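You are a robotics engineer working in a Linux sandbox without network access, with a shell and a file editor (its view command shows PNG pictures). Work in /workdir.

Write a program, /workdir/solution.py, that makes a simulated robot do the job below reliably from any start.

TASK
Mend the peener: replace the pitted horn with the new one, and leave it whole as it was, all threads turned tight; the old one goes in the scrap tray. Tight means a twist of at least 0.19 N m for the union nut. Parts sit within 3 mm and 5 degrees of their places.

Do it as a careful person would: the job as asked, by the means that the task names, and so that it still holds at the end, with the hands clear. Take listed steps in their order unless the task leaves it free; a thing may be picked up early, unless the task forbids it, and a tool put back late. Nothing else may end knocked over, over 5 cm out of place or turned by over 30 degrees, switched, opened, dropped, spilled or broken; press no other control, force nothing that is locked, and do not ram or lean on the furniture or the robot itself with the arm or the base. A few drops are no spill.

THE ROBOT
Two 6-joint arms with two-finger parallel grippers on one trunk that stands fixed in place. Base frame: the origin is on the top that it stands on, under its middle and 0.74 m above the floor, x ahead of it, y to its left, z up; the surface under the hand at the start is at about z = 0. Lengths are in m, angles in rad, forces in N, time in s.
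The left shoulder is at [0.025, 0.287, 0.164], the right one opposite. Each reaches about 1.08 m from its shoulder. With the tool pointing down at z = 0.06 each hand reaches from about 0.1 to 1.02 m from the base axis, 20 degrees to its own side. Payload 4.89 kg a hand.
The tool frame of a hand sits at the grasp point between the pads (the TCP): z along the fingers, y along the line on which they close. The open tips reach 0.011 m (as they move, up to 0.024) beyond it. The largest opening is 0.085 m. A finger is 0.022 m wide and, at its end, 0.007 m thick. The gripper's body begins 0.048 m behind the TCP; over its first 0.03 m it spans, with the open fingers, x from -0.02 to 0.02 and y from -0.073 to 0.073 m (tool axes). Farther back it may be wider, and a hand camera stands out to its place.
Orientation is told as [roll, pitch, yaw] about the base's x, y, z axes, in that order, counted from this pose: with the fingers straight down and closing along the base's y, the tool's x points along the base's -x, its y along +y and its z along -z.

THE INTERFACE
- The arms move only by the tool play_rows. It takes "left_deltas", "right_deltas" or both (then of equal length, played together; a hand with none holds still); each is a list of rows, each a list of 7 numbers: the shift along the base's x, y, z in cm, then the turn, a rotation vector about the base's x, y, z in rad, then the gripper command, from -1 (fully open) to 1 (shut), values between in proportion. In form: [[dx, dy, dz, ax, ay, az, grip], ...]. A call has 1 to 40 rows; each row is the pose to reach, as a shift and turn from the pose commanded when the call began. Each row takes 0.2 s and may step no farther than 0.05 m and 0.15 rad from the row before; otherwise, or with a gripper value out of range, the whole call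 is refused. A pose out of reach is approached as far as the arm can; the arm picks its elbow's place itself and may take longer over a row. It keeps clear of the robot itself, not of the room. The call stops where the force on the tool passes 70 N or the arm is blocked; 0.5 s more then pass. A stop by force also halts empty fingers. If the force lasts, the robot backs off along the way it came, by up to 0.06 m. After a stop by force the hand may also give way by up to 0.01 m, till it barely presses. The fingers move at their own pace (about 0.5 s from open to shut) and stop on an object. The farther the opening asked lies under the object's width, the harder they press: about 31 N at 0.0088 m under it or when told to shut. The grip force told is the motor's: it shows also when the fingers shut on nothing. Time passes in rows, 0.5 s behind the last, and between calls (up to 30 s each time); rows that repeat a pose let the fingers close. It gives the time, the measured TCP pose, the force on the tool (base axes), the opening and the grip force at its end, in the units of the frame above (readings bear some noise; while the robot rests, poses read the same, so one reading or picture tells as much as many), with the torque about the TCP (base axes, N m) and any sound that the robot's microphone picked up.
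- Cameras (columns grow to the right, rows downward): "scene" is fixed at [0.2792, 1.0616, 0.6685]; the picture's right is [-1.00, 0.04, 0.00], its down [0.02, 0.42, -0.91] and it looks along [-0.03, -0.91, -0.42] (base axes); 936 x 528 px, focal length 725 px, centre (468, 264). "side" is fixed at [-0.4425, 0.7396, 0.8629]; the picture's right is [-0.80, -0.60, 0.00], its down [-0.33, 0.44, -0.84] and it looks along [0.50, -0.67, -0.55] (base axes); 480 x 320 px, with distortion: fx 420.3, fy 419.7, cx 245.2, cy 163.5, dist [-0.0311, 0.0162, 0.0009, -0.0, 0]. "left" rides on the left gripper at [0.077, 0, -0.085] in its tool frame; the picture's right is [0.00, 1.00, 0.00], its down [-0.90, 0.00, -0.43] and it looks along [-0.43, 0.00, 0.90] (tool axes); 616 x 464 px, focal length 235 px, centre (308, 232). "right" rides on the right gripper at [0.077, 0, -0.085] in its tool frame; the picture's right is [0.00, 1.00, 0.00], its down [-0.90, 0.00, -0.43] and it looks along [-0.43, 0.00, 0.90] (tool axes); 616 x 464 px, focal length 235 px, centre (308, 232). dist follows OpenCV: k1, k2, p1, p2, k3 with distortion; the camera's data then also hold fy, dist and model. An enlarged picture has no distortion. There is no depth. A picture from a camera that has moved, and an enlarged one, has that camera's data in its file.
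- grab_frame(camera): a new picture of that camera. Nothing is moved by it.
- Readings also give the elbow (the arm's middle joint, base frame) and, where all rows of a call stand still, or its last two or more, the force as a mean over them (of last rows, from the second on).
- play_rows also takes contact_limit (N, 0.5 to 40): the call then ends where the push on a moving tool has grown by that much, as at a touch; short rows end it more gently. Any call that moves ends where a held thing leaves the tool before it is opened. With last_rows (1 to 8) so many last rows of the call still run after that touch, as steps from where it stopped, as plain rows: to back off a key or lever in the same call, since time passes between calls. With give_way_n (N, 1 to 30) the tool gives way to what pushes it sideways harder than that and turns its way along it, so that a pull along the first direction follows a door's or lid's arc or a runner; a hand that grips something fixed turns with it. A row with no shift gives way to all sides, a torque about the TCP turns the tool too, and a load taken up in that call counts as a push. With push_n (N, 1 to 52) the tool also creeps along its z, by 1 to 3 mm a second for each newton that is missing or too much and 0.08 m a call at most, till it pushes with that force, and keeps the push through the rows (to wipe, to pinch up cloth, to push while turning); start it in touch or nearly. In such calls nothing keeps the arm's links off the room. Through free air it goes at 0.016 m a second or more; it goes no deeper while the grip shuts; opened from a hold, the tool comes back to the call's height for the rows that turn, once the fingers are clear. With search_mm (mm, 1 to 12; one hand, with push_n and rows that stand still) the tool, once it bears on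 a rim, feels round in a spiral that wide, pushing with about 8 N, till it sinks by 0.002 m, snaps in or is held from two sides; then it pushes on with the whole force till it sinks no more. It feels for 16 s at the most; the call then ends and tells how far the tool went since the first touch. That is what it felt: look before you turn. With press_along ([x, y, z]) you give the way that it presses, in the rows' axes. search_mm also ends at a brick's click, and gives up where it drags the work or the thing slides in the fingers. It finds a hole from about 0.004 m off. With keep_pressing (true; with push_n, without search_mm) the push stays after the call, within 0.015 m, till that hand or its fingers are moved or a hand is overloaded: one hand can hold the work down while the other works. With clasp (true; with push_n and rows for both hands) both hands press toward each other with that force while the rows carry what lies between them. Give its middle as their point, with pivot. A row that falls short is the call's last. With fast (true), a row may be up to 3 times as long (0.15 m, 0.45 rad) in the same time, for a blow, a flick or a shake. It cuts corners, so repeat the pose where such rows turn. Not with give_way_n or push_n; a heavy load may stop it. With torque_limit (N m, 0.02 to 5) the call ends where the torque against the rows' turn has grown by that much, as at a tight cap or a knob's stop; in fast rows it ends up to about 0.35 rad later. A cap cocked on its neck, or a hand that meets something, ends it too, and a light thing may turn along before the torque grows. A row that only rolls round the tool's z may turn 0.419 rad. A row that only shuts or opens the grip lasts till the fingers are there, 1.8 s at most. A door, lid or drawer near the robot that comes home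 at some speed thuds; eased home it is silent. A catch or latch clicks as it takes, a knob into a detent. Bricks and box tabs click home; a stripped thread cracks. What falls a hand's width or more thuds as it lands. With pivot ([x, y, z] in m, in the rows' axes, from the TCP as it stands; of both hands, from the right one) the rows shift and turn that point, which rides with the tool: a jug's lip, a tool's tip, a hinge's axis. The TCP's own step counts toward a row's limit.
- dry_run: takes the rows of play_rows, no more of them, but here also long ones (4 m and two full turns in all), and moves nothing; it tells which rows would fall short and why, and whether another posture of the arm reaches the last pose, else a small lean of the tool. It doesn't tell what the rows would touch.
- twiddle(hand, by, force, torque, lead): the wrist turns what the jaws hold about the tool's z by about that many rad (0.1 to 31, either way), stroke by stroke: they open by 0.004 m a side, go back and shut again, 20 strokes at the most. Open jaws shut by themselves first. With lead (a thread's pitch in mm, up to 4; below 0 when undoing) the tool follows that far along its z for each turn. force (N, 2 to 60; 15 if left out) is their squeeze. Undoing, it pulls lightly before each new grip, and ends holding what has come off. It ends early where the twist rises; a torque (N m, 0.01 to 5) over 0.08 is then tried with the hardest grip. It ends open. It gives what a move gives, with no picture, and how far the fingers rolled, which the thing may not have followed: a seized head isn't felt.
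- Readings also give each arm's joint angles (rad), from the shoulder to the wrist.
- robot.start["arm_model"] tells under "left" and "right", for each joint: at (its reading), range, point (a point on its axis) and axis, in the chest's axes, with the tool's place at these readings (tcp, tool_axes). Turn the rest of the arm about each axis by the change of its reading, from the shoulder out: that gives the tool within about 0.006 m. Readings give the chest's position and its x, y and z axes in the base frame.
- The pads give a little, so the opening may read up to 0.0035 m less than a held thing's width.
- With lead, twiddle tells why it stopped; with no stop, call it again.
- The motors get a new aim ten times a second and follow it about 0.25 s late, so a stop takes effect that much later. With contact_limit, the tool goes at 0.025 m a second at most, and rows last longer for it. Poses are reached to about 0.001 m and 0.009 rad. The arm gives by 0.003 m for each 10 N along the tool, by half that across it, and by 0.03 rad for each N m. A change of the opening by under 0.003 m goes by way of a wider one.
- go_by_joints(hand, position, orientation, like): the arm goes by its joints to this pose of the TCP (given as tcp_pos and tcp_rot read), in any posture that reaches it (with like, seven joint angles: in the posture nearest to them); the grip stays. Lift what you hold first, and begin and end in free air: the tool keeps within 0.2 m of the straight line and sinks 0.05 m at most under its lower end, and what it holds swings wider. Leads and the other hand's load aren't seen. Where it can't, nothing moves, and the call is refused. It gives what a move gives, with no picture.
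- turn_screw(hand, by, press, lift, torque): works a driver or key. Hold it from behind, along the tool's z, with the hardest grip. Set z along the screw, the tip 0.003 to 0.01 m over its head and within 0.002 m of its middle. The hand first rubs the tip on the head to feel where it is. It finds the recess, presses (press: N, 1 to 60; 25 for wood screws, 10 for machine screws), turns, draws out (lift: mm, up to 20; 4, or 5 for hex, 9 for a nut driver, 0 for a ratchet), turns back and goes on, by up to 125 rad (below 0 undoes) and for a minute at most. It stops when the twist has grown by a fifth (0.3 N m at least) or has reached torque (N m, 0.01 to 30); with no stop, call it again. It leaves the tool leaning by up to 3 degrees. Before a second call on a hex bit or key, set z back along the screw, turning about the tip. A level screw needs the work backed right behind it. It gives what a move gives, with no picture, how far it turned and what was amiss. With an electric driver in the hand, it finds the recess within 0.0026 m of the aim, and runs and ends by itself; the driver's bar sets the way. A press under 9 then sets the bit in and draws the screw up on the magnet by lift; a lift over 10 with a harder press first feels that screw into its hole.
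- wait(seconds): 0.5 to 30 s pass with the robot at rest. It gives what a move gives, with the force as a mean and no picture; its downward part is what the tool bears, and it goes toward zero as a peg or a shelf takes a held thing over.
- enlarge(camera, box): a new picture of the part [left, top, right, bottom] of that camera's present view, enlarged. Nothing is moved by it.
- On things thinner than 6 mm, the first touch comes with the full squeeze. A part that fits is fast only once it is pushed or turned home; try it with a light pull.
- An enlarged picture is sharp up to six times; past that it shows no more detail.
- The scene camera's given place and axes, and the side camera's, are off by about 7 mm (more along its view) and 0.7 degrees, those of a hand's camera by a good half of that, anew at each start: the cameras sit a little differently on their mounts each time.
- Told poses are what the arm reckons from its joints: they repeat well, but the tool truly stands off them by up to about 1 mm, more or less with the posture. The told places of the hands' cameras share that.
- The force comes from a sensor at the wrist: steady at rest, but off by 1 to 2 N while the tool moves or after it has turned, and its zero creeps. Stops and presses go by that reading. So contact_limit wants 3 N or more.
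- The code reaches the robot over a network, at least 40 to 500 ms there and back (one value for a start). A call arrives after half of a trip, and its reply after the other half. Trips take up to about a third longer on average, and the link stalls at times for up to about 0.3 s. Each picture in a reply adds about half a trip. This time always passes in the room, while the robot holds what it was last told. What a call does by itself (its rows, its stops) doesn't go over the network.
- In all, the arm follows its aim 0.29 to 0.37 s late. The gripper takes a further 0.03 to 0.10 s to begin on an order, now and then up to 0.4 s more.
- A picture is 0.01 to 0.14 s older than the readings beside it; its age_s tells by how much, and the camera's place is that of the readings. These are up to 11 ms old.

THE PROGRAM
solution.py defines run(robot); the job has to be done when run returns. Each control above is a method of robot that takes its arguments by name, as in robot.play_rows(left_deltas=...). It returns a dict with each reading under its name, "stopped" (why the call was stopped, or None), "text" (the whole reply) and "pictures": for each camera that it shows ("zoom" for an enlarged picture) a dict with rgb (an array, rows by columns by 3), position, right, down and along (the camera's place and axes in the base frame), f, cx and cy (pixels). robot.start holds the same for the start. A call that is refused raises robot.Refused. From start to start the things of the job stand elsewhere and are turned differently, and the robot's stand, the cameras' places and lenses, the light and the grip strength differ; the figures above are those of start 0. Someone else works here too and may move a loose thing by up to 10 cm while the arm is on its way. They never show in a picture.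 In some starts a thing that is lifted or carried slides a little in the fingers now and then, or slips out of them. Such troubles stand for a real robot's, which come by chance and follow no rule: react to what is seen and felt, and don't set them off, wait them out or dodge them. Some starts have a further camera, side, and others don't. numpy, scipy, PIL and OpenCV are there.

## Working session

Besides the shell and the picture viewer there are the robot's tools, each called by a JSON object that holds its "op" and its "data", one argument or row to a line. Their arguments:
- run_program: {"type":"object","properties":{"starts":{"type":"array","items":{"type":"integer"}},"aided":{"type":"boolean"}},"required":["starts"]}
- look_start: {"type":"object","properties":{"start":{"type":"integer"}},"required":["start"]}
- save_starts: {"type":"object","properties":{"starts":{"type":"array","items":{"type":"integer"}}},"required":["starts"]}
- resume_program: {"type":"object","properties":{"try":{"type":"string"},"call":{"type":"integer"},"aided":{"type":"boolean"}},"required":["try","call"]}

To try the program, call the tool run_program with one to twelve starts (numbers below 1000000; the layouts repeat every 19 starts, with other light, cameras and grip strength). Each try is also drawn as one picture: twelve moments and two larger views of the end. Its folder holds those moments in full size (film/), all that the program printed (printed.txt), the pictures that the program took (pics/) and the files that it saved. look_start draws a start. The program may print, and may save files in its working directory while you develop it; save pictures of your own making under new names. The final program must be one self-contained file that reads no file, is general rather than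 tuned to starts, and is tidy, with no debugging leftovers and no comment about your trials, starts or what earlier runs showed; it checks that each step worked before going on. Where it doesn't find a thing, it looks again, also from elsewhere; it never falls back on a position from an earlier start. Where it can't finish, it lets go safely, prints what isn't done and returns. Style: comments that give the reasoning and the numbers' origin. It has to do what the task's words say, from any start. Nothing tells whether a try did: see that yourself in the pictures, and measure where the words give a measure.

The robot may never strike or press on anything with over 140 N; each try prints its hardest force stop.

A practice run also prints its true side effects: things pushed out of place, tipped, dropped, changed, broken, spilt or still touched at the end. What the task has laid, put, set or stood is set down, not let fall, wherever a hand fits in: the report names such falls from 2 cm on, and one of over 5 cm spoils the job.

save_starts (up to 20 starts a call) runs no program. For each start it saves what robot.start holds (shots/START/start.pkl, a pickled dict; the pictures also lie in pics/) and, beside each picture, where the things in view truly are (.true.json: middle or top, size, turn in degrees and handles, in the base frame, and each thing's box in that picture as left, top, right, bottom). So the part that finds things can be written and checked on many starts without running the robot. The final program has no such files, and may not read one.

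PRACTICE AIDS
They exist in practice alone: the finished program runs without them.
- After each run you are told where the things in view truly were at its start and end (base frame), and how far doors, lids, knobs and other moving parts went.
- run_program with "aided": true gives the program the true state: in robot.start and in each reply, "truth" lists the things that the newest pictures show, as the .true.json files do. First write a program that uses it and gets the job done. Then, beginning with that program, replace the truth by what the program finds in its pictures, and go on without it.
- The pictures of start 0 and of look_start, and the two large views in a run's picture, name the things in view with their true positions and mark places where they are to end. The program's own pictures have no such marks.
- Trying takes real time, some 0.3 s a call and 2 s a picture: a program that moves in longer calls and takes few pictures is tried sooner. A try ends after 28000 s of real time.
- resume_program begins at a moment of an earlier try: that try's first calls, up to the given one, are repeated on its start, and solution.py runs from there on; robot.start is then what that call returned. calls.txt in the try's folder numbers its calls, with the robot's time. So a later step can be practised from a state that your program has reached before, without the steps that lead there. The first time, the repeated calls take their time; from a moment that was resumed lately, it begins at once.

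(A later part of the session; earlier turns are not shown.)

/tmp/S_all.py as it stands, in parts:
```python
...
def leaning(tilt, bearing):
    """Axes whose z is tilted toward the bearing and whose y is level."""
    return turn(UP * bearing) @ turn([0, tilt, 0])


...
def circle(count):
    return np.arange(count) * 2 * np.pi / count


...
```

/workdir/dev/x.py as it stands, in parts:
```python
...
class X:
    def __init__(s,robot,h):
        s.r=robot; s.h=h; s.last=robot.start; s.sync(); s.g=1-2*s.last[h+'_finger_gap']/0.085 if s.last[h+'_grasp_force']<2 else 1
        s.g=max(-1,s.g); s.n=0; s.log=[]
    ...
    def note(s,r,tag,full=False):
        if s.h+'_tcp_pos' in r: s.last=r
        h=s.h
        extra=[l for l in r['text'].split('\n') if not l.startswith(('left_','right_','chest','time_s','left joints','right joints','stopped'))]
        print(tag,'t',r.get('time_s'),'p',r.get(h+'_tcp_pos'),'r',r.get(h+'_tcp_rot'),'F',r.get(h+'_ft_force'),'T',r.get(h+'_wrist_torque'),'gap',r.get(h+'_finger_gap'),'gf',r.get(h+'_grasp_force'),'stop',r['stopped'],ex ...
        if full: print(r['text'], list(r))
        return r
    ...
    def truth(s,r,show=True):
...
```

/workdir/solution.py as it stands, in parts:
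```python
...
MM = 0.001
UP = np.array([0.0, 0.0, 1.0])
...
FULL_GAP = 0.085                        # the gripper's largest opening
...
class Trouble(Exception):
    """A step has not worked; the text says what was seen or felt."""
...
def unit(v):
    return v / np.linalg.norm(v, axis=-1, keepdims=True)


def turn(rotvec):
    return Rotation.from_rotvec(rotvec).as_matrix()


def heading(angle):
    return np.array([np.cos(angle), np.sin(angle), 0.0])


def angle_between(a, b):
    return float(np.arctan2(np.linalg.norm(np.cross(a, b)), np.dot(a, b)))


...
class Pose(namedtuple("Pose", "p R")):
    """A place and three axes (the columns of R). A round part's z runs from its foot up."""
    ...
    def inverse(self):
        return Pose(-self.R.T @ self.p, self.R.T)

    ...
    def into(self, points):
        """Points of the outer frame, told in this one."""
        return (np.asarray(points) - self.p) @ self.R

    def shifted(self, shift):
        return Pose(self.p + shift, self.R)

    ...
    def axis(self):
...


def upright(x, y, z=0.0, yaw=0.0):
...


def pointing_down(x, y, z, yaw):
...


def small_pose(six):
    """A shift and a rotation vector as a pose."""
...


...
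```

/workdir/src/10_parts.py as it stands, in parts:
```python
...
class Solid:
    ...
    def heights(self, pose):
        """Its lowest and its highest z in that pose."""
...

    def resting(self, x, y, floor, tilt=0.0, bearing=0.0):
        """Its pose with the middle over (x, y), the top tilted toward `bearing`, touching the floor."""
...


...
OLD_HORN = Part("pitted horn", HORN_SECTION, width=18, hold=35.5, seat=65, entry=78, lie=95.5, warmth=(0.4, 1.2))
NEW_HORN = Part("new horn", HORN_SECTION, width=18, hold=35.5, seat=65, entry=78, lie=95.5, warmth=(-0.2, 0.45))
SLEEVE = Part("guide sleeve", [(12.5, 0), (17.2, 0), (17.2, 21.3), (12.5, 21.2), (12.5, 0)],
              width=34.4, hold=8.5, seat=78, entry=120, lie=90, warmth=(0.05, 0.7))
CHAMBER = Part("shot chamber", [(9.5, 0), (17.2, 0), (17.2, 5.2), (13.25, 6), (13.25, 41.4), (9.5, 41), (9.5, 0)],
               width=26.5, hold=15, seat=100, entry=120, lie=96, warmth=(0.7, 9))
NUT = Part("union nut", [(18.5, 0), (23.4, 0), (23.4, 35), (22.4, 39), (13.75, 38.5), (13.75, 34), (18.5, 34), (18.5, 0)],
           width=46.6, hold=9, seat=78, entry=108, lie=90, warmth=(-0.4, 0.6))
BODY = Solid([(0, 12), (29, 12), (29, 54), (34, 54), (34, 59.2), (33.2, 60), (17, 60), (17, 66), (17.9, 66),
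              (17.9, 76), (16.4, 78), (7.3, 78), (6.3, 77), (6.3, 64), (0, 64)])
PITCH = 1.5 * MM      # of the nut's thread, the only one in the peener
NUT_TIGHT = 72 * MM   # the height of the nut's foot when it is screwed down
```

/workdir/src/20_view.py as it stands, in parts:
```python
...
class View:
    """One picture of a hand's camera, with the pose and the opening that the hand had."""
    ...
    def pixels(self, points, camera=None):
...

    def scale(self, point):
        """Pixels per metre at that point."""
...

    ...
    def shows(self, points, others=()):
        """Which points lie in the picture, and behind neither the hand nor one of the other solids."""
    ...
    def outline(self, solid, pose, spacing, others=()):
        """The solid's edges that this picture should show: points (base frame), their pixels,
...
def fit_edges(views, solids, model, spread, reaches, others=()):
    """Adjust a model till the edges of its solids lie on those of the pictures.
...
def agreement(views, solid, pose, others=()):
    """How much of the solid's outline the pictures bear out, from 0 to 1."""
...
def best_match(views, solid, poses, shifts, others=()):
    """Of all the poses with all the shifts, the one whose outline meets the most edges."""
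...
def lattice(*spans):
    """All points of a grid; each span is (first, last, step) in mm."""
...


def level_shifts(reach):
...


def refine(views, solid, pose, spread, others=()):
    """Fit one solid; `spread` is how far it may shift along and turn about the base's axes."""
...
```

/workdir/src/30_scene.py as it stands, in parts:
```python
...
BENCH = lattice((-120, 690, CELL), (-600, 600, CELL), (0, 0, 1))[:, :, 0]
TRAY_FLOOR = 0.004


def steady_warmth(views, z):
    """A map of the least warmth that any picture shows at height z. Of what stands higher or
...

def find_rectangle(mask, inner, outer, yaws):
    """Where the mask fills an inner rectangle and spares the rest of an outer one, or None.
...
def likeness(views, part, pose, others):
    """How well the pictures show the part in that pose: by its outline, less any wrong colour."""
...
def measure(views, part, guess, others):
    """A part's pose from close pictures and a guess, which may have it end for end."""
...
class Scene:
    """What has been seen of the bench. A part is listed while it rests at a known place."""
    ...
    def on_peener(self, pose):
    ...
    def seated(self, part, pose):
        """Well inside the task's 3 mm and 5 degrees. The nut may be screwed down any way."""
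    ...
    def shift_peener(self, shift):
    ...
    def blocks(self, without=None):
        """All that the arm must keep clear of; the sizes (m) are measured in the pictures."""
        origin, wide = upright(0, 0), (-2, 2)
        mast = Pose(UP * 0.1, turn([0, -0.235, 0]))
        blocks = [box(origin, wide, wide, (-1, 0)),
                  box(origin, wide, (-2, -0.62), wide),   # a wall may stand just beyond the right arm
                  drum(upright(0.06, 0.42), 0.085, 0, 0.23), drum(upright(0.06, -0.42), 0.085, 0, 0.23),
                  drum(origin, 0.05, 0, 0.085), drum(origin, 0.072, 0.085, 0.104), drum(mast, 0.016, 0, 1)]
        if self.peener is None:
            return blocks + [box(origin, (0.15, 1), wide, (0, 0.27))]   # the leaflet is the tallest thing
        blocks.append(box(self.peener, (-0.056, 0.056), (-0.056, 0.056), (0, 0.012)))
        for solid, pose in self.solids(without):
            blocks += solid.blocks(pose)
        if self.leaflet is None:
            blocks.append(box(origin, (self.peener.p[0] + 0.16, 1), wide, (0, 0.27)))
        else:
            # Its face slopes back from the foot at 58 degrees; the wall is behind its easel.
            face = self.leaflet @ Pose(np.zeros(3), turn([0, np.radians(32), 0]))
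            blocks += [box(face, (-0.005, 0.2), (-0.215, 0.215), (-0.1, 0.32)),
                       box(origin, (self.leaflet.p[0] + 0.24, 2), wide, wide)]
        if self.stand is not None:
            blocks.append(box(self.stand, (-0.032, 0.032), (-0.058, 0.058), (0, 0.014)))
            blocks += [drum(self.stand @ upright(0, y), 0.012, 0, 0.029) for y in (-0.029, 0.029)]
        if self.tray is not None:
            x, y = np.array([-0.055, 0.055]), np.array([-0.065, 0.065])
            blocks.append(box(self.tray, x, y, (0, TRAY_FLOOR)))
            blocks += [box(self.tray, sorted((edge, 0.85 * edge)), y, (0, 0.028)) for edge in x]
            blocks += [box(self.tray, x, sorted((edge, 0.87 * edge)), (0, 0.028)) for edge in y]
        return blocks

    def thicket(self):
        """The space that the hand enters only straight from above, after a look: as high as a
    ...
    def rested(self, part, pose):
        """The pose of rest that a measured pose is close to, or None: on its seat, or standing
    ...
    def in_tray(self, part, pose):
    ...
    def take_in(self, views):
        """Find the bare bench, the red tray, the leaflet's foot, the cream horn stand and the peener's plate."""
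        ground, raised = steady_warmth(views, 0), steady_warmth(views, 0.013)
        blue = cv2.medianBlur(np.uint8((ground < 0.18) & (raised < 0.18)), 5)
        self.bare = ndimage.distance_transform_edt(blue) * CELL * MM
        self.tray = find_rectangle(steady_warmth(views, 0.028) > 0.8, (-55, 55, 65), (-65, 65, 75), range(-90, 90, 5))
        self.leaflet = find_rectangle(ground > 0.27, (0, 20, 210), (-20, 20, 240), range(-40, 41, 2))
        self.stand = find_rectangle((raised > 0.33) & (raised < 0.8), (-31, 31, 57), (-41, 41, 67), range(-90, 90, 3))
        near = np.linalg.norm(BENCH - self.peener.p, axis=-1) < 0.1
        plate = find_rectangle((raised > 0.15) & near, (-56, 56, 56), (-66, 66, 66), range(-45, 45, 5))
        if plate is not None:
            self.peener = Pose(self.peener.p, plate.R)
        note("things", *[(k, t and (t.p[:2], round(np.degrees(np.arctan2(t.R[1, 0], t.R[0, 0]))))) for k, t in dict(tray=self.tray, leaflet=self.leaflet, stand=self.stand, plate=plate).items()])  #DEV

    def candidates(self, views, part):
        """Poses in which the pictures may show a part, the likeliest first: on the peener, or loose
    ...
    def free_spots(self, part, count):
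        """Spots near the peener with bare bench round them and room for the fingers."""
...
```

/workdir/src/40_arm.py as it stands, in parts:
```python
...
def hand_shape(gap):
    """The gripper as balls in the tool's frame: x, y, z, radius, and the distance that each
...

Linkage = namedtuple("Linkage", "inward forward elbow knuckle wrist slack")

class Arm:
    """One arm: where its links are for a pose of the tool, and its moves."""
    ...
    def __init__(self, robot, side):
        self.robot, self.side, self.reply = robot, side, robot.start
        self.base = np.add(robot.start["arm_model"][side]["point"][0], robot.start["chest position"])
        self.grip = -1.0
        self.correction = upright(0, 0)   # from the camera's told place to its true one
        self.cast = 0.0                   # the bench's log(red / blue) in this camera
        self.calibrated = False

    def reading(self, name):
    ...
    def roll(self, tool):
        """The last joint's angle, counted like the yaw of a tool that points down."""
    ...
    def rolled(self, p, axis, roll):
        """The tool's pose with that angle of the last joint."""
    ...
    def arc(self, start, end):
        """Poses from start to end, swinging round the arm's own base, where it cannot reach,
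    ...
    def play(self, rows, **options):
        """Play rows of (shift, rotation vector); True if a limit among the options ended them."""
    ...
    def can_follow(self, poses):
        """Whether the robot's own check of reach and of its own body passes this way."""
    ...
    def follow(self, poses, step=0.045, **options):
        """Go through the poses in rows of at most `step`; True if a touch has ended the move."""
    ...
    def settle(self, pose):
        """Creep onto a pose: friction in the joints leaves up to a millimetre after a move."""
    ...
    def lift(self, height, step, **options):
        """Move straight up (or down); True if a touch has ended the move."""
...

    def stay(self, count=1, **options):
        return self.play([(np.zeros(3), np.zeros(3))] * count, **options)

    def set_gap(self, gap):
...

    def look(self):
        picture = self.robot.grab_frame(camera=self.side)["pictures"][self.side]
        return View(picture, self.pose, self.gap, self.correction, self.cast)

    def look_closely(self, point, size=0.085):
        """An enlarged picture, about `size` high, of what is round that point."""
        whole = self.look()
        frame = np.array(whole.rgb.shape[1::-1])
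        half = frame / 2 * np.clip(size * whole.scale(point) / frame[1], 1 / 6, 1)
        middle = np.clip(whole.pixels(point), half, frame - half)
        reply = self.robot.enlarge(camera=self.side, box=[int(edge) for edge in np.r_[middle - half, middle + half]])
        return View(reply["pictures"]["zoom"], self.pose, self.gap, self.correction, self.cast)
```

View /workdir/v/a.jpg

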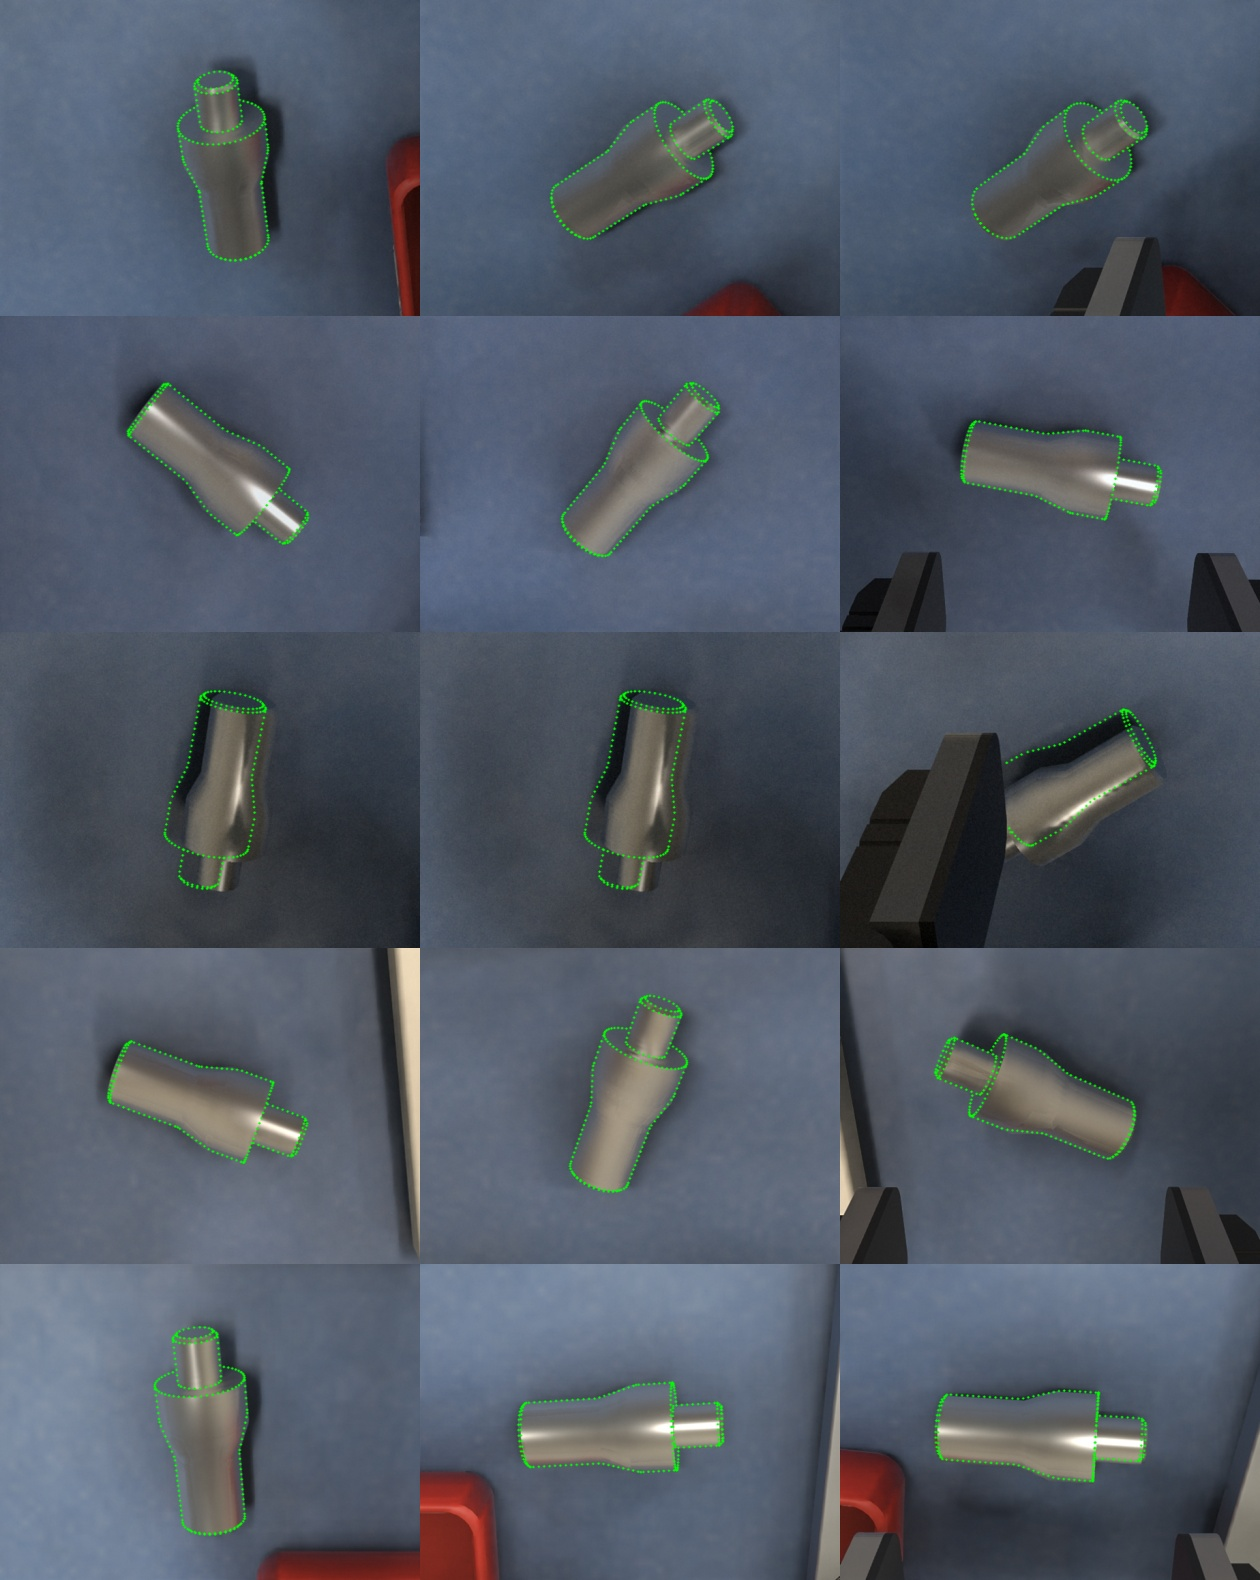

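```bash
cd /workdir && df -h . | tail -1 && python3 - <<'E'
s=open('src/20_view.py').read()
s=s.rstrip('\n')+'''


def calibration(views, stack):
    """How the camera truly sits on its mount, and how far the peener stands from where it was
    taken to be, from pictures of its (solid, pose) stack from several sides. The mount is off by
    about 4 mm and 0.01 rad. The middle of the top gives a first answer, all the edges the last."""
    solids, poses = zip(*stack)
    spread = np.array([5 * MM] * 2 + [4 * MM] * 3 + [0.01] * 3)
    top = int(np.argmax([solid.heights(pose)[1] for solid, pose in stack]))
    crown, others = UP * solids[top].height, stack[:top] + stack[top + 1:]
    seen = [view.pixels(best_match([view], solids[top], [poses[top]], level_shifts(18), others).out(crown))
            for view in views]

    def model(x):
        return [pose.shifted([x[0], x[1], 0]) for pose in poses], [view.told @ small_pose(x[2:]) for view in views]

    def misses(y):
        placed, cameras = model(y * spread)
        point = placed[top].out(crown)
        return np.concatenate([y] + [(view.pixels(point, camera) - pixel) / (view.scale(point) * MM)
                                     for view, camera, pixel in zip(views, cameras, seen)])

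    rough = least_squares(misses, np.zeros(8), loss="soft_l1").x * spread
    x = rough + fit_edges(views, solids, lambda step: model(rough + step), spread, (3, 2, 1.4, 1, 0.6, 0.4, 0.3))
    note("calibration", rough * 1000, x * 1000)  #DEV
    return small_pose(x[2:]), np.array([x[0], x[1], 0])


'''
open('src/20_view.py','w').write(s)

s=open('src/40_arm.py').read()
old=s[s.index('    def look(self):'):]
s=s.replace(old,'''    def look(self):
        """A whole picture. In the first one, most of what lies before the robot is bare bench."""
        picture = self.robot.grab_frame(camera=self.side)["pictures"][self.side]
        view = View(picture, self.pose, self.gap, self.correction, self.cast)
        if self.whole is None:
            near = (np.abs(BENCH[..., :2] - (0.15, 0)) < (0.2, 0.35)).all(-1)
            view.cast = self.cast = np.median(view.warmth(BENCH)[near & view.shows(BENCH)])
        self.whole = view
        keep(view, "whole")  #DEV
        return view

    def look_closely(self, point, size=0.085):
        """An enlarged picture, about `size` high, of what is round that point."""
        whole = self.whole or self.look()
        point = whole.tool.out(self.pose.into(point))   # the camera has moved with the tool since
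        frame = np.array(whole.rgb.shape[1::-1])
        half = frame / 2 * np.clip(size * whole.scale(point) / frame[1], 1 / 6, 1)
        middle = np.clip(whole.pixels(point, whole.told @ self.correction), half, frame - half)
        reply = self.robot.enlarge(camera=self.side, box=[int(edge) for edge in np.r_[middle - half, middle + half]])
        keep(View(reply["pictures"]["zoom"], self.pose, self.gap, self.correction, self.cast), "zoom")  #DEV
        return View(reply["pictures"]["zoom"], self.pose, self.gap, self.correction, self.cast)


''')
s=s.replace('''        self.calibrated = False
''','''        self.whole = None                 # the latest whole picture
        self.calibrated = False
        self.setbacks = 0                 # how often it has found no way to a part
''')
s=s.replace('''    def stay(self''','''    def twist(self, angle, step, lead=0.0, **options):
        """Turn about the vertical, rising by `lead` a turn; True if a limit has ended the move."""
        angles = np.linspace(0, angle, int(abs(angle) / step) + 2)[1:]
        return self.play([(UP * lead * a / (2 * np.pi), UP * a) for a in angles], **options)

    def stay(self''')
s=s.replace('''Linkage = namedtuple''','''def crowding(leeway):
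    """The price of poses, from their Arm.leeway: nothing with all the room wanted, endless at a touch."""
    return np.where(leeway.min(-1) > 0.12, 1.5 * (np.maximum(1 - leeway, 0) ** 2).sum(-1), np.inf)


Linkage = namedtuple''')
open('src/40_arm.py','w').write(s)

s=open('src/30_scene.py').read()
s=s.replace('''        self.tray = find_rectangle(steady_warmth(views, 0.028) > 0.8, (-55, 55, 65), (-65, 65, 75), range(-90, 90, 5))
        self.leaflet = find_rectangle(ground > 0.27, (0, 20, 210), (-20, 20, 240), range(-40, 41, 2))
        self.stand = find_rectangle((raised > 0.33) & (raised < 0.8), (-31, 31, 57), (-41, 41, 67), range(-90, 90, 3))
''','''        red, cream = steady_warmth(views, 0.028) > RED[0], (raised > 0.33) & (raised < RED[0])
        self.tray = find_rectangle(red, (-55, 55, 65), (-65, 65, 75), range(-90, 90, 5)) or self.tray
        self.leaflet = find_rectangle(ground > 0.27, (0, 20, 210), (-20, 20, 240), range(-40, 41, 2)) or self.leaflet
        self.stand = find_rectangle(cream, (-31, 31, 57), (-41, 41, 67), range(-90, 90, 3)) or self.stand
''')
s=s.replace("(ground < 0.18) & (raised < 0.18)","(ground < BLUE[1]) & (raised < BLUE[1])")
s=s.replace("TRAY_FLOOR = 0.004\n","TRAY_FLOOR = 0.004\nBLUE, RED = (-0.5, 0.18), (0.8, 9)   # the warmth of the bench and of the scrap tray\n")
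open('src/30_scene.py','w').write(s)
s=open('src/10_parts.py').read()
s=s.replace("warmth=(-0.2, 0.45)","warmth=(-0.2, 0.5)")
open('src/10_parts.py','w').write(s)
E
cat > src/50_job.py <<'E'
# --------------------------------------------------------------------------- the job

SURE = 0.3     # a close picture of a part gives a likeness of 0.4 or more, of other things 0.2 or less
TOUCH = 5      # N; well over the 2 N by which the force reading is off in a move
TIGHT = 0.36   # N m; the task's 0.19 with room for the error of the reading
TRIES = 8
# From these (x, y, yaw), 0.36 m up, the hand's camera covers the bench; the second lot sees
# its sides and looks back at the foot of the robot.
STATIONS = ([(0.22, 0.12, 0), (0.38, 0, 0), (0.20, -0.14, 0)],
            [(0.33, -0.26, -1.2), (0.28, -0.08, -2.2), (0.28, 0.08, 2.2), (0.33, 0.26, 1.2)])


class Job:
    """One arm works while the other is parked; they change over when that reaches a part better."""

    def __init__(self, robot):
        self.robot, self.scene = robot, Scene()
        self.arms = [Arm(robot, "left"), Arm(robot, "right")]
        self.arm = self.arms[0]
        self.held = self.grip = None   # the part in the hand, and its pose in the tool's frame
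        self.overview = []             # the latest pictures of the whole bench

    # ---- getting about

    def shape(self):
        """The hand as balls, with what it holds."""
        shape = hand_shape(self.arm.gap)
        if self.held is None:
            return shape
        skin = self.grip.out(self.held.solid.skin())
        return np.r_[shape, np.c_[skin, np.tile((0, 5 * MM), (len(skin), 1))]]

    def above(self, tool):
        """That pose, raised till the hand is out of the thicket."""
        shape, rises = self.shape(), np.arange(0, 0.3, 5 * MM)
        centres = tool.out(shape[:, :3]) + rises[:, None, None] * UP
        free = np.min([(block.distance(centres) - shape[:, 3]).min(1) for block in self.scene.thicket()], 0)
        return tool.shifted(UP * rises[np.argmax(free > 4 * MM)])

    def rise(self):
        """Leave the thicket straight up; with a part, feeling whether it catches."""
        height = self.above(self.arm.pose).p[2] - self.arm.pose.p[2]
        if height > 6 * MM and self.held is None:
            self.arm.lift(height, 0.015)
        elif height > 6 * MM and self.arm.lift(height, 5 * MM, contact_limit=4 * TOUCH):
            raise Trouble("it catches on its way up")

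    def route(self, target):
        """The lowest way to the target that is nowhere much narrower than at its ends, or None."""
        arm, start = self.arm, self.arm.pose
        shape, blocks = self.shape(), self.scene.blocks() + self.scene.thicket()
        low, high = sorted((start.p[2], target.p[2]))
        for height in np.arange(low, high + 0.25, 0.03):
            way = arm.arc(*(pose.shifted(UP * max(height - pose.p[2], 0)) for pose in (start, target)))
            leeway = arm.leeway([start, target] + way, shape, blocks)
            if (leeway > np.minimum(leeway[:2].min(0), 0.9) - 0.1).all():
                return way + [target]
        return None

    def approach(self, tools):
        """Go to over the first of these poses that the arm can get to, and tell which it is."""
        self.rise()
        for index, tool in enumerate(tools):
            way = self.route(self.above(tool))
            if way and self.arm.can_follow(way + [tool]):
                self.arm.follow(way)
                return index
            note("  no way to", tool.p, tool.axis, "route" if not way else "dry run")  #DEV
        raise Trouble(f"the {self.arm.side} arm finds no way there")

    def use(self, arm):
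        """Change to that arm. The other parks high up behind its base, clear of the bench."""
        if arm is not self.arm:
            x, y, _ = self.arm.base
            self.approach([self.arm.rolled(np.array([x - Arm.OFFSET, y - 0.26 * np.sign(y), 0.68]), -UP, 0)])
            self.arm = arm

    # ---- looking

    def survey(self, stations):
        views = []
        for x, y, yaw in stations:
            tool = pointing_down(x, y, 0.36, yaw)
            if self.arm.leeway([tool], self.shape(), self.scene.blocks()).min() > 0.5:
                self.approach([tool])
                views.append(self.arm.look())
        return views

    def look_round(self, point, distances, size):
        """Enlarged pictures of a point from different sides, the tool that far back from over it."""
        arm, blocks, views, sides = self.arm, self.scene.blocks(), [], []
        self.rise()
        arm.set_gap(FULL_GAP)
        screens = [block for block in blocks if block.distance(point) > 5 * MM]
        for distance in distances:
            choices = list(itertools.product(distance + np.array([0, 0.05, 0.1, 0.15]), circle(16)))
            tools = [self.above(pointing_down(*point + back * heading(side) + UP * (0.07 + back), side + np.pi))
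                     for back, side in choices]
            prices = crowding(arm.leeway(tools, self.shape(), blocks))
            for i, ((back, side), tool) in enumerate(zip(choices, tools)):
                sight = np.linspace(point, tool.out([0.077, 0, -0.085]), 20)
                hidden = min(block.distance(sight).min() for block in screens) < 5 * MM
                alike = sum(max(1.7 - angle_between(heading(side), heading(other)), 0) for other in sides)
                prices[i] += 5 * back + 3 * hidden + alike ** 2 + 0.05 * abs(arm.roll(tool) - arm.roll(arm.pose))
            order = [i for i in np.argsort(prices)[:12] if np.isfinite(prices[i])]
            sides.append(choices[order[self.approach([tools[i] for i in order])]][1])
            views.append(arm.look_closely(point, size))
        return views

    def calibrate(self):
        """Learn how the hand's camera sits, with the peener as the target."""
        arm, scene = self.arm, self.scene
        top = max(solid.heights(pose)[1] for solid, pose in scene.stack())
        views = self.look_round(scene.peener.p + UP * (top - 0.03), (0.09, 0, 0, 0), 0.11)
        correction, shift = calibration(views, scene.stack())
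        for view in views:
            view.camera = view.told @ correction
        stack = [(solid, pose.shifted(shift)) for solid, pose in scene.stack()]
        mark = max(agreement(views, *stack[i], stack[:i] + stack[i + 1:]) for i in range(len(stack)))
        note("  marks", np.array([[agreement([v], *stack[i], stack[:i] + stack[i + 1:]) for v in views] for i in range(len(stack))]).round(2).tolist())  #DEV
        for view in views: draw(view, stack, "cal")  #DEV
        if mark < SURE + 0.05:
            raise Trouble("the pictures of the peener don't agree with each other")
        arm.correction, arm.calibrated = correction, True
        scene.shift_peener(shift)

    def locate(self, part):
        """Where the part rests. If that isn't known, the likeliest places get a close look."""
        scene, examined = self.scene, []
        for stations in ([], STATIONS[1]):
            if part in scene.parts:
                break
            self.overview += self.survey(stations)
            for guess in scene.candidates(self.overview, part)[:4]:
                middle = part.solid.middle(guess)
                if sum(np.linalg.norm(middle - other) < 0.02 for other in examined) > bool(stations):
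                    continue
                examined.append(middle)
                try:
                    views = self.look_round(middle, (0, 0.03, 0) if stations else (0, 0), 0.09)
                except Trouble:
                    continue
                pose = measure(views, part, guess, scene.solids())
                note("  measured", part.name, tell(part, pose))  #DEV
                for view in views: draw(view, [(part.solid, pose)] + scene.stack(), "measure")  #DEV
                if likeness(views, part, pose, scene.solids()) > SURE:
                    scene.parts[part] = scene.rested(part, pose) or Pose(pose.p, leaning(pose.tilt, pose.bearing))
                    break
        if part not in scene.parts:
            raise Trouble("it is nowhere to be seen")
        return scene.parts[part]

    def sight_peener(self, view, others=()):
        """The told poses are off by up to 1 mm, by the arm's posture: place the peener for this one."""
        solids, poses = zip(*self.scene.stack())
        shift = fit_edges([view], solids, lambda x: ([pose.shifted(x) for pose in poses], [view.camera]),
                          (MM, MM, 0), (1.6, 1, 0.6, 0.4), others)
        self.scene.shift_peener(shift)
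        note("     peener shift", shift * 1000, self.scene.peener.p)  #DEV

    def confirm(self, part):
        """Make sure that the part still rests where it did, and tell its exact pose."""
        scene, pose = self.scene, self.scene.parts[part]
        views, others = [self.arm.look_closely(part.solid.middle(pose))], scene.solids(part)
        if scene.seated(part, pose):
            self.sight_peener(views[0])
            pose, others = scene.parts[part], scene.solids(part)
        else:
            pose = best_match(views, part.solid, [pose], level_shifts(4), others)
            pose = refine(views, part.solid, pose, (MM, MM, 0, 0, 0, 0.05 * np.sin(pose.tilt)), others)
            note("     moved", (pose.p - scene.parts[part].p) * 1000)  #DEV
        draw(views[0], [(part.solid, pose)] + others, "confirm")  #DEV
        if likeness(views, part, pose, others) < SURE:
            raise Trouble("it isn't where it was")
        scene.parts[part] = pose
        return pose

    def check_grip(self):
        """See how the part sits in the fingers: between the pads it can slide two ways and turn."""
        part, tool, grip = self.held, self.arm.pose, self.grip
        view = self.arm.look_closely(part.solid.middle(tool @ grip), 0.09)
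        pads = upright(0, 0, 0.012)

        def slid(x):
            return upright(x[0], 0, x[1]) @ pads @ Pose(np.zeros(3), turn([0, x[2], 0])) @ pads.inverse() @ grip

        shifts = lattice((-6, 6, 0.75), (0, 0, 1), (-12, 12, 0.75)).reshape(-1, 3) @ tool.R.T
        turned = [tool @ slid((0, 0, angle)) for angle in np.arange(-0.36, 0.37, 0.06)]
        before = agreement([view], part.solid, tool @ grip)
        grip = tool.inverse() @ best_match([view], part.solid, turned, shifts)
        grip = slid(fit_edges([view], [part.solid], lambda x: ([tool @ slid(x)], [view.camera]),
                              (MM, MM, 0.03), (1.2, 0.7, 0.4)))
        after = agreement([view], part.solid, tool @ grip)
        note("     in hand %.2f -> %.2f" % (before, after), (grip.p - self.grip.p) * 1000, "%.1f deg" % np.degrees(angle_between(grip.axis, self.grip.axis)))  #DEV
        draw(view, [(part.solid, tool @ grip)], "hand")  #DEV
        if after > max(before + 0.12, SURE):
            self.grip = grip

    def check_ground(self, place):
        """Before a part is set down: the bench there must still be bare, or the tray still there."""
        part, view = self.held, self.arm.look()
        disc = level_shifts(40)[::7]
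        disc = disc[np.linalg.norm(disc, axis=1) < 0.038] + part.solid.middle(place) * (1, 1, 0)
        shown = view.shows(disc, self.scene.solids() + [(part.solid, self.arm.pose @ self.grip)])
        low, high = RED if self.scene.in_tray(part, place) else BLUE
        warmth = view.warmth(disc[None])[0][shown]
        note("     ground shown %.2f wrong %.3f" % (shown.mean(), np.sum((warmth < low) | (warmth > high)) / len(disc)))  #DEV
        if np.sum((warmth < low) | (warmth > high)) > 0.06 * len(disc):
            raise Trouble("the place where it was to go has changed")

    # ---- choosing how to hold a part

    def ways(self, arm, part, places, grip, bound=np.inf):
        """How the hand can be at one of these (price, pose) of the part, as (price, pose), the
        cheapest first. A round part may be turned any way about its axis."""
        found = []
        shape, blocks = np.r_[hand_shape(part.opening), hand_shape(part.width)], self.scene.blocks(part)
        for price, place in places:
            poses = [place @ spin for spin in SPINS]
            tools = [pose @ grip.inverse() for pose in poses]
            slants = np.array([np.pi - tool.tilt for tool in tools])
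            fit = [i for i, tool in enumerate(tools)
                   if abs(tool.R[2, 1]) < 0.07 and slants[i] < 1.4 and price + slants[i] ** 2 < bound]
            if fit:
                leeway = arm.leeway([tools[i].shifted(UP * rise) for rise in (0, 0.03, 0.08) for i in fit], shape, blocks)
                rolls = np.array([arm.roll(tools[i]) for i in fit]) - arm.roll(arm.pose)
                prices = price + slants[fit] ** 2 + 0.03 * np.abs(rolls) + crowding(leeway.reshape(3, len(fit), -1).min(0))
                found += [(prices[k], poses[fit[k]]) for k in np.argsort(prices)[:5] if prices[k] < bound]
        return sorted(found, key=lambda way: way[0])

    def plan(self, part, goals):
        """The arm and the grips (best first) with which the part is best brought to a goal."""
        pose, best, chosen = self.scene.parts[part], np.inf, None
        threaded = part is NUT and self.scene.seated(part, pose)
        for arm in sorted(self.arms, key=lambda arm: arm is not self.arm):
            for price, grip in itertools.islice(part.grips(), 1 if threaded else None):
                price += 1.5 * (arm is not self.arm) + 3 * arm.setbacks
                picks = self.ways(arm, part, [(price, pose)], grip, best)
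                puts = picks and self.ways(arm, part, goals, grip, best - picks[0][0])
                if puts:
                    best = picks[0][0] + puts[0][0]
                    chosen = arm, [grip @ spun.inverse() @ pose for _, spun in picks]
        if chosen is None:
            raise Trouble("no hand can get at it")
        note("  plan", part.name, chosen[0].side, "%.2f" % best, "lean %.0f" % (180 - np.degrees(chosen[1][0].tilt)))  #DEV
        return chosen

    def bench_goals(self, part):
        return [(price, part.solid.resting(*spot)) for price, spot in self.scene.free_spots(part, 3)]

    def seat_goals(self, part):
        return [(0, self.scene.seat(part))]

    def tray_goals(self, part):
        """Lying, it can't topple; it lies off the middle to leave the slanting hand room."""
        middle = self.scene.tray.p
        lying = [(0, part.solid.resting(*(middle - 0.012 * heading(bearing))[:2], TRAY_FLOOR, part.lie, bearing))
                 for bearing in circle(16)]
        return lying + [(5, part.solid.resting(*middle[:2], TRAY_FLOOR))]

    def stopovers(self, part):
        """Where a part can be stood or laid to be gripped anew, if no grip takes it all the way."""
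        standing = self.bench_goals(part)[:2]
        lying = [(price + 14, part.solid.resting(*pose.p[:2], 0, part.lie, bearing))
                 for price, pose in standing for bearing in circle(8)]
        return [(price + 8, pose) for price, pose in standing] + lying

    # ---- taking and placing

    def reach_for(self, part, goals):
        """Bring the open fingers round the part, looking again on arrival and before they shut."""
        arm, grips = self.plan(part, goals)
        self.use(arm)
        if not arm.calibrated:
            self.calibrate()
        self.rise()
        arm.set_gap(part.opening)
        arm.setbacks += 1
        self.grip = grips[self.approach([self.scene.parts[part] @ grip.inverse() for grip in grips])]
        arm.setbacks = 0
        tool = self.confirm(part) @ self.grip.inverse()
        if arm.follow([tool.shifted(UP * 0.035), tool], 5 * MM, contact_limit=TOUCH):
            raise Trouble("the fingers have touched something on their way down")
        arm.settle(self.confirm(part) @ self.grip.inverse())

    def holds(self, part):
        return abs(self.arm.gap - part.width) < 3.5 * MM and self.arm.reading("grasp_force") > 5

    def shut_on(self, part):
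        self.arm.set_gap(part.width - 12 * MM)   # 9 mm under its width give the whole force
        if not self.holds(part):
            raise Trouble(f"the fingers have shut to {self.arm.gap / MM:.0f} mm, which isn't its width")

    def take(self, part, goals):
        self.reach_for(part, goals)
        pose = self.scene.parts[part]
        if part is NUT and self.scene.seated(part, pose):
            self.unscrew(pose)
        else:
            self.shut_on(part)
        self.held = part
        del self.scene.parts[part]
        # A part close by the peener is under its flange, and has to be drawn out first.
        nearest = min((pose.out(part.solid.skin()) - self.scene.peener.p) * (1, 1, 0), key=np.linalg.norm)
        missing = BODY.radius + 4 * MM - np.linalg.norm(nearest)
        if missing > 0 and not self.scene.on_peener(pose):
            lifted = self.arm.pose.shifted(UP * 3 * MM)
            self.arm.follow([lifted, lifted.shifted(unit(nearest) * missing)], 2 * MM, contact_limit=2 * TOUCH)
        self.rise()

    def place(self, goals):
        """Put the held part at the best of the goals, let go, and see that it rests there."""
        part, arm = self.held, self.arm
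        poses = [pose for _, pose in self.ways(arm, part, goals, self.grip)]
        pose = poses[self.approach([pose @ self.grip.inverse() for pose in poses])]
        if not self.holds(part):
            raise Trouble("it is no longer in the fingers")
        self.check_grip()
        pose = self.slide_on(pose) if self.scene.on_peener(pose) else self.set_down(pose)
        arm.set_gap(part.opening)
        self.held, self.scene.parts[part] = None, pose
        self.rise()
        self.confirm(part)

    def height_over(self, pose):
        """How far the held part is above that pose."""
        solid = self.held.solid
        return solid.heights(self.arm.pose @ self.grip)[0] - solid.heights(pose)[0]

    def lower_onto(self, pose):
        """Down till it touches, the last of the way slowly since a stop takes a third of a second."""
        fast = self.height_over(pose) - 6 * MM
        return (fast > 3 * MM and self.arm.lift(-fast, 4 * MM, contact_limit=TOUCH)
                or self.arm.lift(-self.height_over(pose) - 6 * MM, 1.5 * MM, contact_limit=TOUCH))

    def set_down(self, pose):
        self.check_ground(pose)
        self.arm.follow([self.above(pose @ self.grip.inverse())])
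        if not self.lower_onto(pose) or self.height_over(pose) > 4 * MM:
            raise Trouble("it doesn't come to rest at the height that it should")
        note("     rests at %.1f" % (self.height_over(pose) * 1000))  #DEV
        return pose

    def slide_on(self, pose):
        """Lower the held part onto its seat on the peener. The fits leave half a millimetre all
        round; where it bears on a rim in spite of the look, the hand feels for the way in."""
        part, arm = self.held, self.arm
        view = arm.look_closely(self.scene.peener.p + UP * (part.entry - 0.01), 0.1)
        self.sight_peener(view, [(part.solid, arm.pose @ self.grip)])
        draw(view, self.scene.stack() + [(part.solid, arm.pose @ self.grip)], "stack")  #DEV
        seat = Pose(self.scene.seat(part).p, pose.R)
        mouth = seat.shifted(UP * (part.entry - part.seat + 4 * MM)) @ self.grip.inverse()
        arm.follow([self.above(mouth)])
        if arm.follow([mouth], 5 * MM, contact_limit=TOUCH):
            raise Trouble("it has touched the peener too early")
        arm.settle(mouth)
        if arm.lift(-9 * MM, 1.2 * MM, contact_limit=TOUCH):
            note("     on the rim at %.1f" % (self.height_over(seat) * 1000))  #DEV
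            arm.stay(6, push_n=8, search_mm=3, press_along=[0, 0, -1])
        for _ in range(2):
            if self.height_over(seat) > 1.5 * MM:
                self.lower_onto(seat)
        note("     seated at %.1f" % (self.height_over(seat) * 1000), ((arm.pose @ self.grip).p - seat.p) * 1000)  #DEV
        if self.height_over(seat) > 4 * MM:
            raise Trouble(f"it has stopped {self.height_over(seat) / MM:.0f} mm over its seat")
        return seat

    # ---- the union nut's thread: right-handed, four turns long

    def strokes(self, sense):
        """With the open fingers round the nut: roll back and grip it, again and again. Each time
        this tells how far the nut has turned so far, and how far the wrist can now turn it."""
        arm, centre, turned = self.arm, self.arm.pose.p, 0.0
        rolls = np.linspace(-2.5, 2.5, 26)
        leeway = arm.leeway([arm.rolled(centre, -UP, roll) for roll in rolls], hand_shape(NUT.opening), self.scene.blocks(NUT))
        runs, _ = ndimage.label(leeway.min(1) > 0.5)
        free = rolls[runs == runs[np.argmin(np.abs(rolls - arm.roll(arm.pose)) + 9 * (runs == 0))]]
        if not runs.any() or len(free) < 4:
            raise Trouble("the hand has no room to turn it")
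        first, last = free[[0, -1]][::sense]
        for _ in range(int(6 * 2 * np.pi / abs(last - first)) + 3):
            arm.set_gap(NUT.opening)
            arm.twist(first - arm.roll(arm.pose), 0.4)
            arm.settle(arm.rolled(centre + UP * sense * turned * PITCH / (2 * np.pi), -UP, first))
            self.shut_on(NUT)
            start = arm.roll(arm.pose)
            yield turned, abs(last - first)
            turned += abs(arm.roll(arm.pose) - start)

    def unscrew(self, pose):
        """Undo the nut till it follows a light pull; the arm gives 3 N for each millimetre."""
        arm, thread = self.arm, (NUT.seat - pose.p[2]) / PITCH * 2 * np.pi
        for turned, room in self.strokes(+1):
            if arm.twist(room, 0.14, PITCH, torque_limit=1.5):
                raise Trouble("it turns too hard")
            if turned + room > thread + 0.5:
                if not arm.lift(5 * MM, MM, contact_limit=2 * TOUCH):
                    return
        raise Trouble("it doesn't come off its thread")

    def run_down(self, thread):
        """Screw the nut on till the twist rises, slowly near the thread's end so as not to
        overshoot. Tells how far it has turned."""
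        arm, bears = self.arm, False
        for turned, room in self.strokes(-1):
            if bears:
                return turned
            quick = np.clip(thread - 0.8 - turned, 0, room)
            bears = quick > 0 and arm.twist(-quick, 0.14, PITCH, torque_limit=0.25)
            if not bears and quick < room:
                bears = arm.twist(-min(room - quick, 1.5), 0.04, PITCH, torque_limit=0.16)
        raise Trouble("it turns and turns without getting tight")

    def pull_tight(self):
        """Turn the held nut in small steps up to the twist wanted, and let go. The twist is what
        the wrist's reading falls by when the fingers open, which is free of the sensor's zero."""
        arm = self.arm
        arm.set_gap(NUT.opening)
        zero = arm.reading("wrist_torque")[2]
        self.shut_on(NUT)
        for _ in range(30):
            arm.twist(-0.012, 0.012)
            note("     twist %.3f roll %.3f" % (arm.reading("wrist_torque")[2] - zero, arm.roll(arm.pose)))  #DEV
            if arm.reading("wrist_torque")[2] - zero > TIGHT:
                break
        loaded = arm.reading("wrist_torque")[2]
        arm.set_gap(NUT.opening)
        return loaded - arm.reading("wrist_torque")[2]

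    # ---- the steps; each tells whether it is done

    def find_peener(self):
        """Draw both hands back from the wall that they start near, and get to know the bench."""
        scene = self.scene
        if not self.overview:
            for arm in self.arms:
                arm.follow([arm.pose.shifted(0.08 * unit((arm.base - arm.pose.p) * (1, 1, 0)) + 0.08 * UP)])
            self.arm = self.arms[1]
            self.use(self.arms[0])
        self.overview, scene.peener, scene.parts = [], None, {}
        for stations in STATIONS:
            self.overview += self.survey(stations)
            scene.find_peener(self.overview)
            if scene.peener is not None:
                self.calibrate()
                for view in self.overview:
                    view.camera = view.told @ self.arm.correction
                scene.take_in(self.overview)
            if scene.tray is not None:
                return True
        raise Trouble("the peener or the scrap tray isn't to be seen")

    def find_new_horn(self):
        """Nothing is taken apart before the spare is found, and an arm that can get at it."""
        self.locate(NEW_HORN)
        self.use(self.plan(NEW_HORN, self.stopovers(NEW_HORN))[0])
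        return True

    def bring(self, part, goals, arrived):
        if self.held is None:
            if arrived(part, self.locate(part)):
                return True
            self.take(part, goals(part) + self.stopovers(part))
        self.place(goals(part) + self.stopovers(part))
        return arrived(part, self.scene.parts[part])

    def take_off(self, part):
        return self.bring(part, self.bench_goals, lambda _, pose: not self.scene.on_peener(pose))

    def scrap(self, part):
        return self.bring(part, self.tray_goals, self.scene.in_tray)

    def put_on(self, part):
        return self.bring(part, self.seat_goals, self.scene.seated)

    def tighten(self, part):
        if not self.put_on(part):
            return False
        self.reach_for(part, self.seat_goals(part))
        thread = (self.scene.parts[part].p[2] - NUT_TIGHT) / PITCH * 2 * np.pi
        turned = self.run_down(thread)
        note("     turned %.2f of %.2f" % (turned, thread))  #DEV
        if turned < thread - np.pi:
            raise Trouble("it binds before it is down")
        twist = self.pull_tight()
        self.scene.parts[part] = upright(*self.scene.peener.p[:2], NUT_TIGHT)
        self.rise()
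        self.confirm(part)
        print(f"The {part.name} is down, and has taken a twist of {twist:.2f} N m.")
        return twist > 0.75 * TIGHT

    def check_scrap(self, part):
        if part in self.scene.parts:
            self.look_round(part.solid.middle(self.scene.parts[part]), (0,), 0.09)
            self.confirm(part)
        return self.scrap(part)

    def recover(self, part):
        """After trouble: get clear, forget where the part was, and look at the bench afresh."""
        if self.held is None or not self.holds(self.held):
            self.held = None
            self.arm.set_gap(max(part.opening, self.arm.gap))
            self.scene.parts.pop(part, None)
        self.overview = self.survey(STATIONS[0])
        self.scene.take_in(self.overview)

    def persist(self, what, step, part):
        troubled = False
        for _ in range(TRIES):
            note("==", what, self.arm.reply["time_s"], "cpu %.0f" % time.process_time())  #DEV
            try:
                if troubled and part is not None:
                    self.recover(part)
                troubled = False
                if step():
                    return
            except (Trouble, self.robot.Refused) as trouble:
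                print(f"While {what}: {trouble}.")
                note("TROUBLE", what, trouble)  #DEV
                troubled = True
        raise Trouble(f"{what} has failed {TRIES} times")

    def steps(self):
        """The job in its order, as (what it is, what does it, the part that it concerns)."""
        listed = [("taking off", self.take_off, part) for part in (NUT, CHAMBER, SLEEVE)]
        listed += [("scrapping", self.scrap, OLD_HORN)]
        listed += [("putting on", self.put_on, part) for part in (NEW_HORN, SLEEVE, CHAMBER, NUT)]
        listed += [("tightening", self.tighten, NUT), ("checking on", self.check_scrap, OLD_HORN)]
        return [("finding the peener", self.find_peener, None), ("finding the new horn", self.find_new_horn, NEW_HORN)] + [
            (f"{verb} the {part.name}", functools.partial(step, part), part) for verb, step, part in listed]

    def leave(self):
        """Set down what is still in the hand, and take the hand away from the work."""
        if self.held is not None and self.holds(self.held):
            try:
                self.place(self.stopovers(self.held))
            except Trouble:
                if self.held is not None and self.arm.lift(-0.3, 8 * MM, contact_limit=TOUCH):
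                    self.arm.set_gap(self.held.opening)
        self.held = None
        self.arm.set_gap(self.arm.gap + 0.01)
        self.rise()
        self.arm.lift(0.1, 0.03)


def run(robot):
    robot = watched(robot)  #DEV
    job = Job(robot)
    to_do = job.steps()
    try:
        while to_do:
            job.persist(*to_do[0])
            del to_do[0]
        print("The peener is mended, and the pitted horn is in the scrap tray.")
    except Trouble as trouble:
        print(f"Giving up: {trouble}. Not done: {'; '.join(what for what, _, _ in to_do)}.")
    try:
        job.leave()
    except (Trouble, robot.Refused) as trouble:
        print(f"The hand could not be taken clear: {trouble}.")
    note("END", job.arm.reply["time_s"], "cpu %.0f" % time.process_time())  #DEV
E
cat > src/99_dev.py <<'E'
#DEVFILE
import os, pickle, time, traceback
np.set_printoptions(precision=4, suppress=True, linewidth=250, legacy='1.25')
LOG = []
COUNT = [0]
def note(*a):
    if LOG: print(*a, file=LOG[0], flush=True); print(*a, file=LOG[1], flush=True)
    else: print(*a)
def tell(part, pose):
    return 'mid %s foot %.4f tilt %.1f bearing %.0f' % (part.solid.middle(pose), pose.p[2], np.degrees(pose.tilt), np.degrees(np.arctan2(pose.axis[1], pose.axis[0])))
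def keep(view, tag):
    if not LOG: return
    COUNT[0] += 1
    d = dict(png=cv2.imencode('.png', view.rgb)[1], f=view.f, centre=view.centre, told=tuple(view.told), camera=tuple(view.camera), tool=tuple(view.tool), gap=view.gap, cast=view.cast)
    pickle.dump(d, open('v%03d_%s.pkl' % (COUNT[0], tag), 'wb'))
    print('   view', COUNT[0], tag, file=LOG[1], flush=True)
DRAWN = [0]
def draw(v, items, tag):
    if not LOG: return
    im = v.rgb.copy(); DRAWN[0] += 1
    for i, (s, p) in enumerate(items):
        _, px, _ = v.outline(s, p, 0.0015, [x for j, x in enumerate(items) if j != i])
        for u in px: cv2.circle(im, tuple(int(k) for k in np.round(u * 16)), 18, (0, 255, 0), -1, cv2.LINE_AA, 4)
    cv2.putText(im, '%d/v%d %s' % (DRAWN[0], COUNT[0], tag), (5, 28), 0, 1, (255, 255, 0), 2)
    cv2.imwrite('d%03d_%s.jpg' % (DRAWN[0], tag), im[..., ::-1])
    names = {id(q.solid): q.name for q in (OLD_HORN, NEW_HORN, SLEEVE, CHAMBER, NUT)}
    pickle.dump((COUNT[0], tag, [(names.get(id(s), 'body'), tuple(p)) for s, p in items]), open('drawn.pkl', 'ab'))
class watched:
    def __init__(self, robot):
        self.r = robot; self.start = robot.start; self.Refused = robot.Refused; self.n = 0; self.truth = {}
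        LOG[:] = [open('log.txt', 'w'), open('full.txt', 'w')]
    def __getattr__(self, name):
        def call(**k):
            self.n += 1
            r = getattr(self.r, name)(**k)
            h = 'left' if 'left_deltas' in k else 'right'
            if name == 'play_rows':
                rows = k[h + '_deltas']
                extra = [l for l in r['text'].split('\n') if not l.startswith(('left', 'right', 'chest', 'time_s', 'stopped'))]
                print('   #%d' % self.n, h[0], len(rows), np.round(rows[-1], 2).tolist(), {a: b for a, b in k.items() if 'deltas' not in a} or '', 't', r['time_s'], *[r[h + '_' + x] for x in ('tcp_pos', 'tcp_rot', 'ft_force', 'wrist_torque', 'finger_gap', 'grasp_force')], (r['stopped'] or '')[:150], extra or '', file=LOG[1], flush=True)
                if any('sound' in e or 'heard' in e for e in extra): note('   SOUND', self.n, extra)
            elif name == 'dry_run' and 'every row' not in r['text']: note('   dry', r['text'][:300])
            t = r.get('truth') or []
            for x in (t['things'] if isinstance(t, dict) else t):
                if 'centre' in x:
                    s = '%s z%s y%s t%s' % (x['centre'], x['foot_top_z'], x['yaw'], x['tilt'])
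                    if self.truth.get(x['name']) != s: print('   TRUTH', x['name'], s, file=LOG[1], flush=True)
                    self.truth[x['name']] = s
            return r
        return call
E
cat > build.py <<'E'
import glob,sys,re
dev=len(sys.argv)>1
out=''
for f in sorted(glob.glob('/workdir/src/*.py')):
    t=open(f).read()
    if not dev:
        if t.startswith('#DEVFILE'): continue
        t=''.join(l for l in t.splitlines(True) if not l.rstrip().endswith('#DEV'))
    out+=t.rstrip('\n')+'\n\n\n'
out=out.rstrip('\n')+'\n'
for extra in sys.argv[2:]: out+=open(extra).read()
compile(out,'solution.py','exec')
open('/workdir/solution.py','w').write(out); print(len(out.splitlines()),'lines')
E
python3 build.py dev; python3 -m pyflakes solution.py 2>&1 | head
```

```text
/dev/vda        252G  2.0G   80G   3% /
1563 lines
python3.13: No module named pyflakes
```

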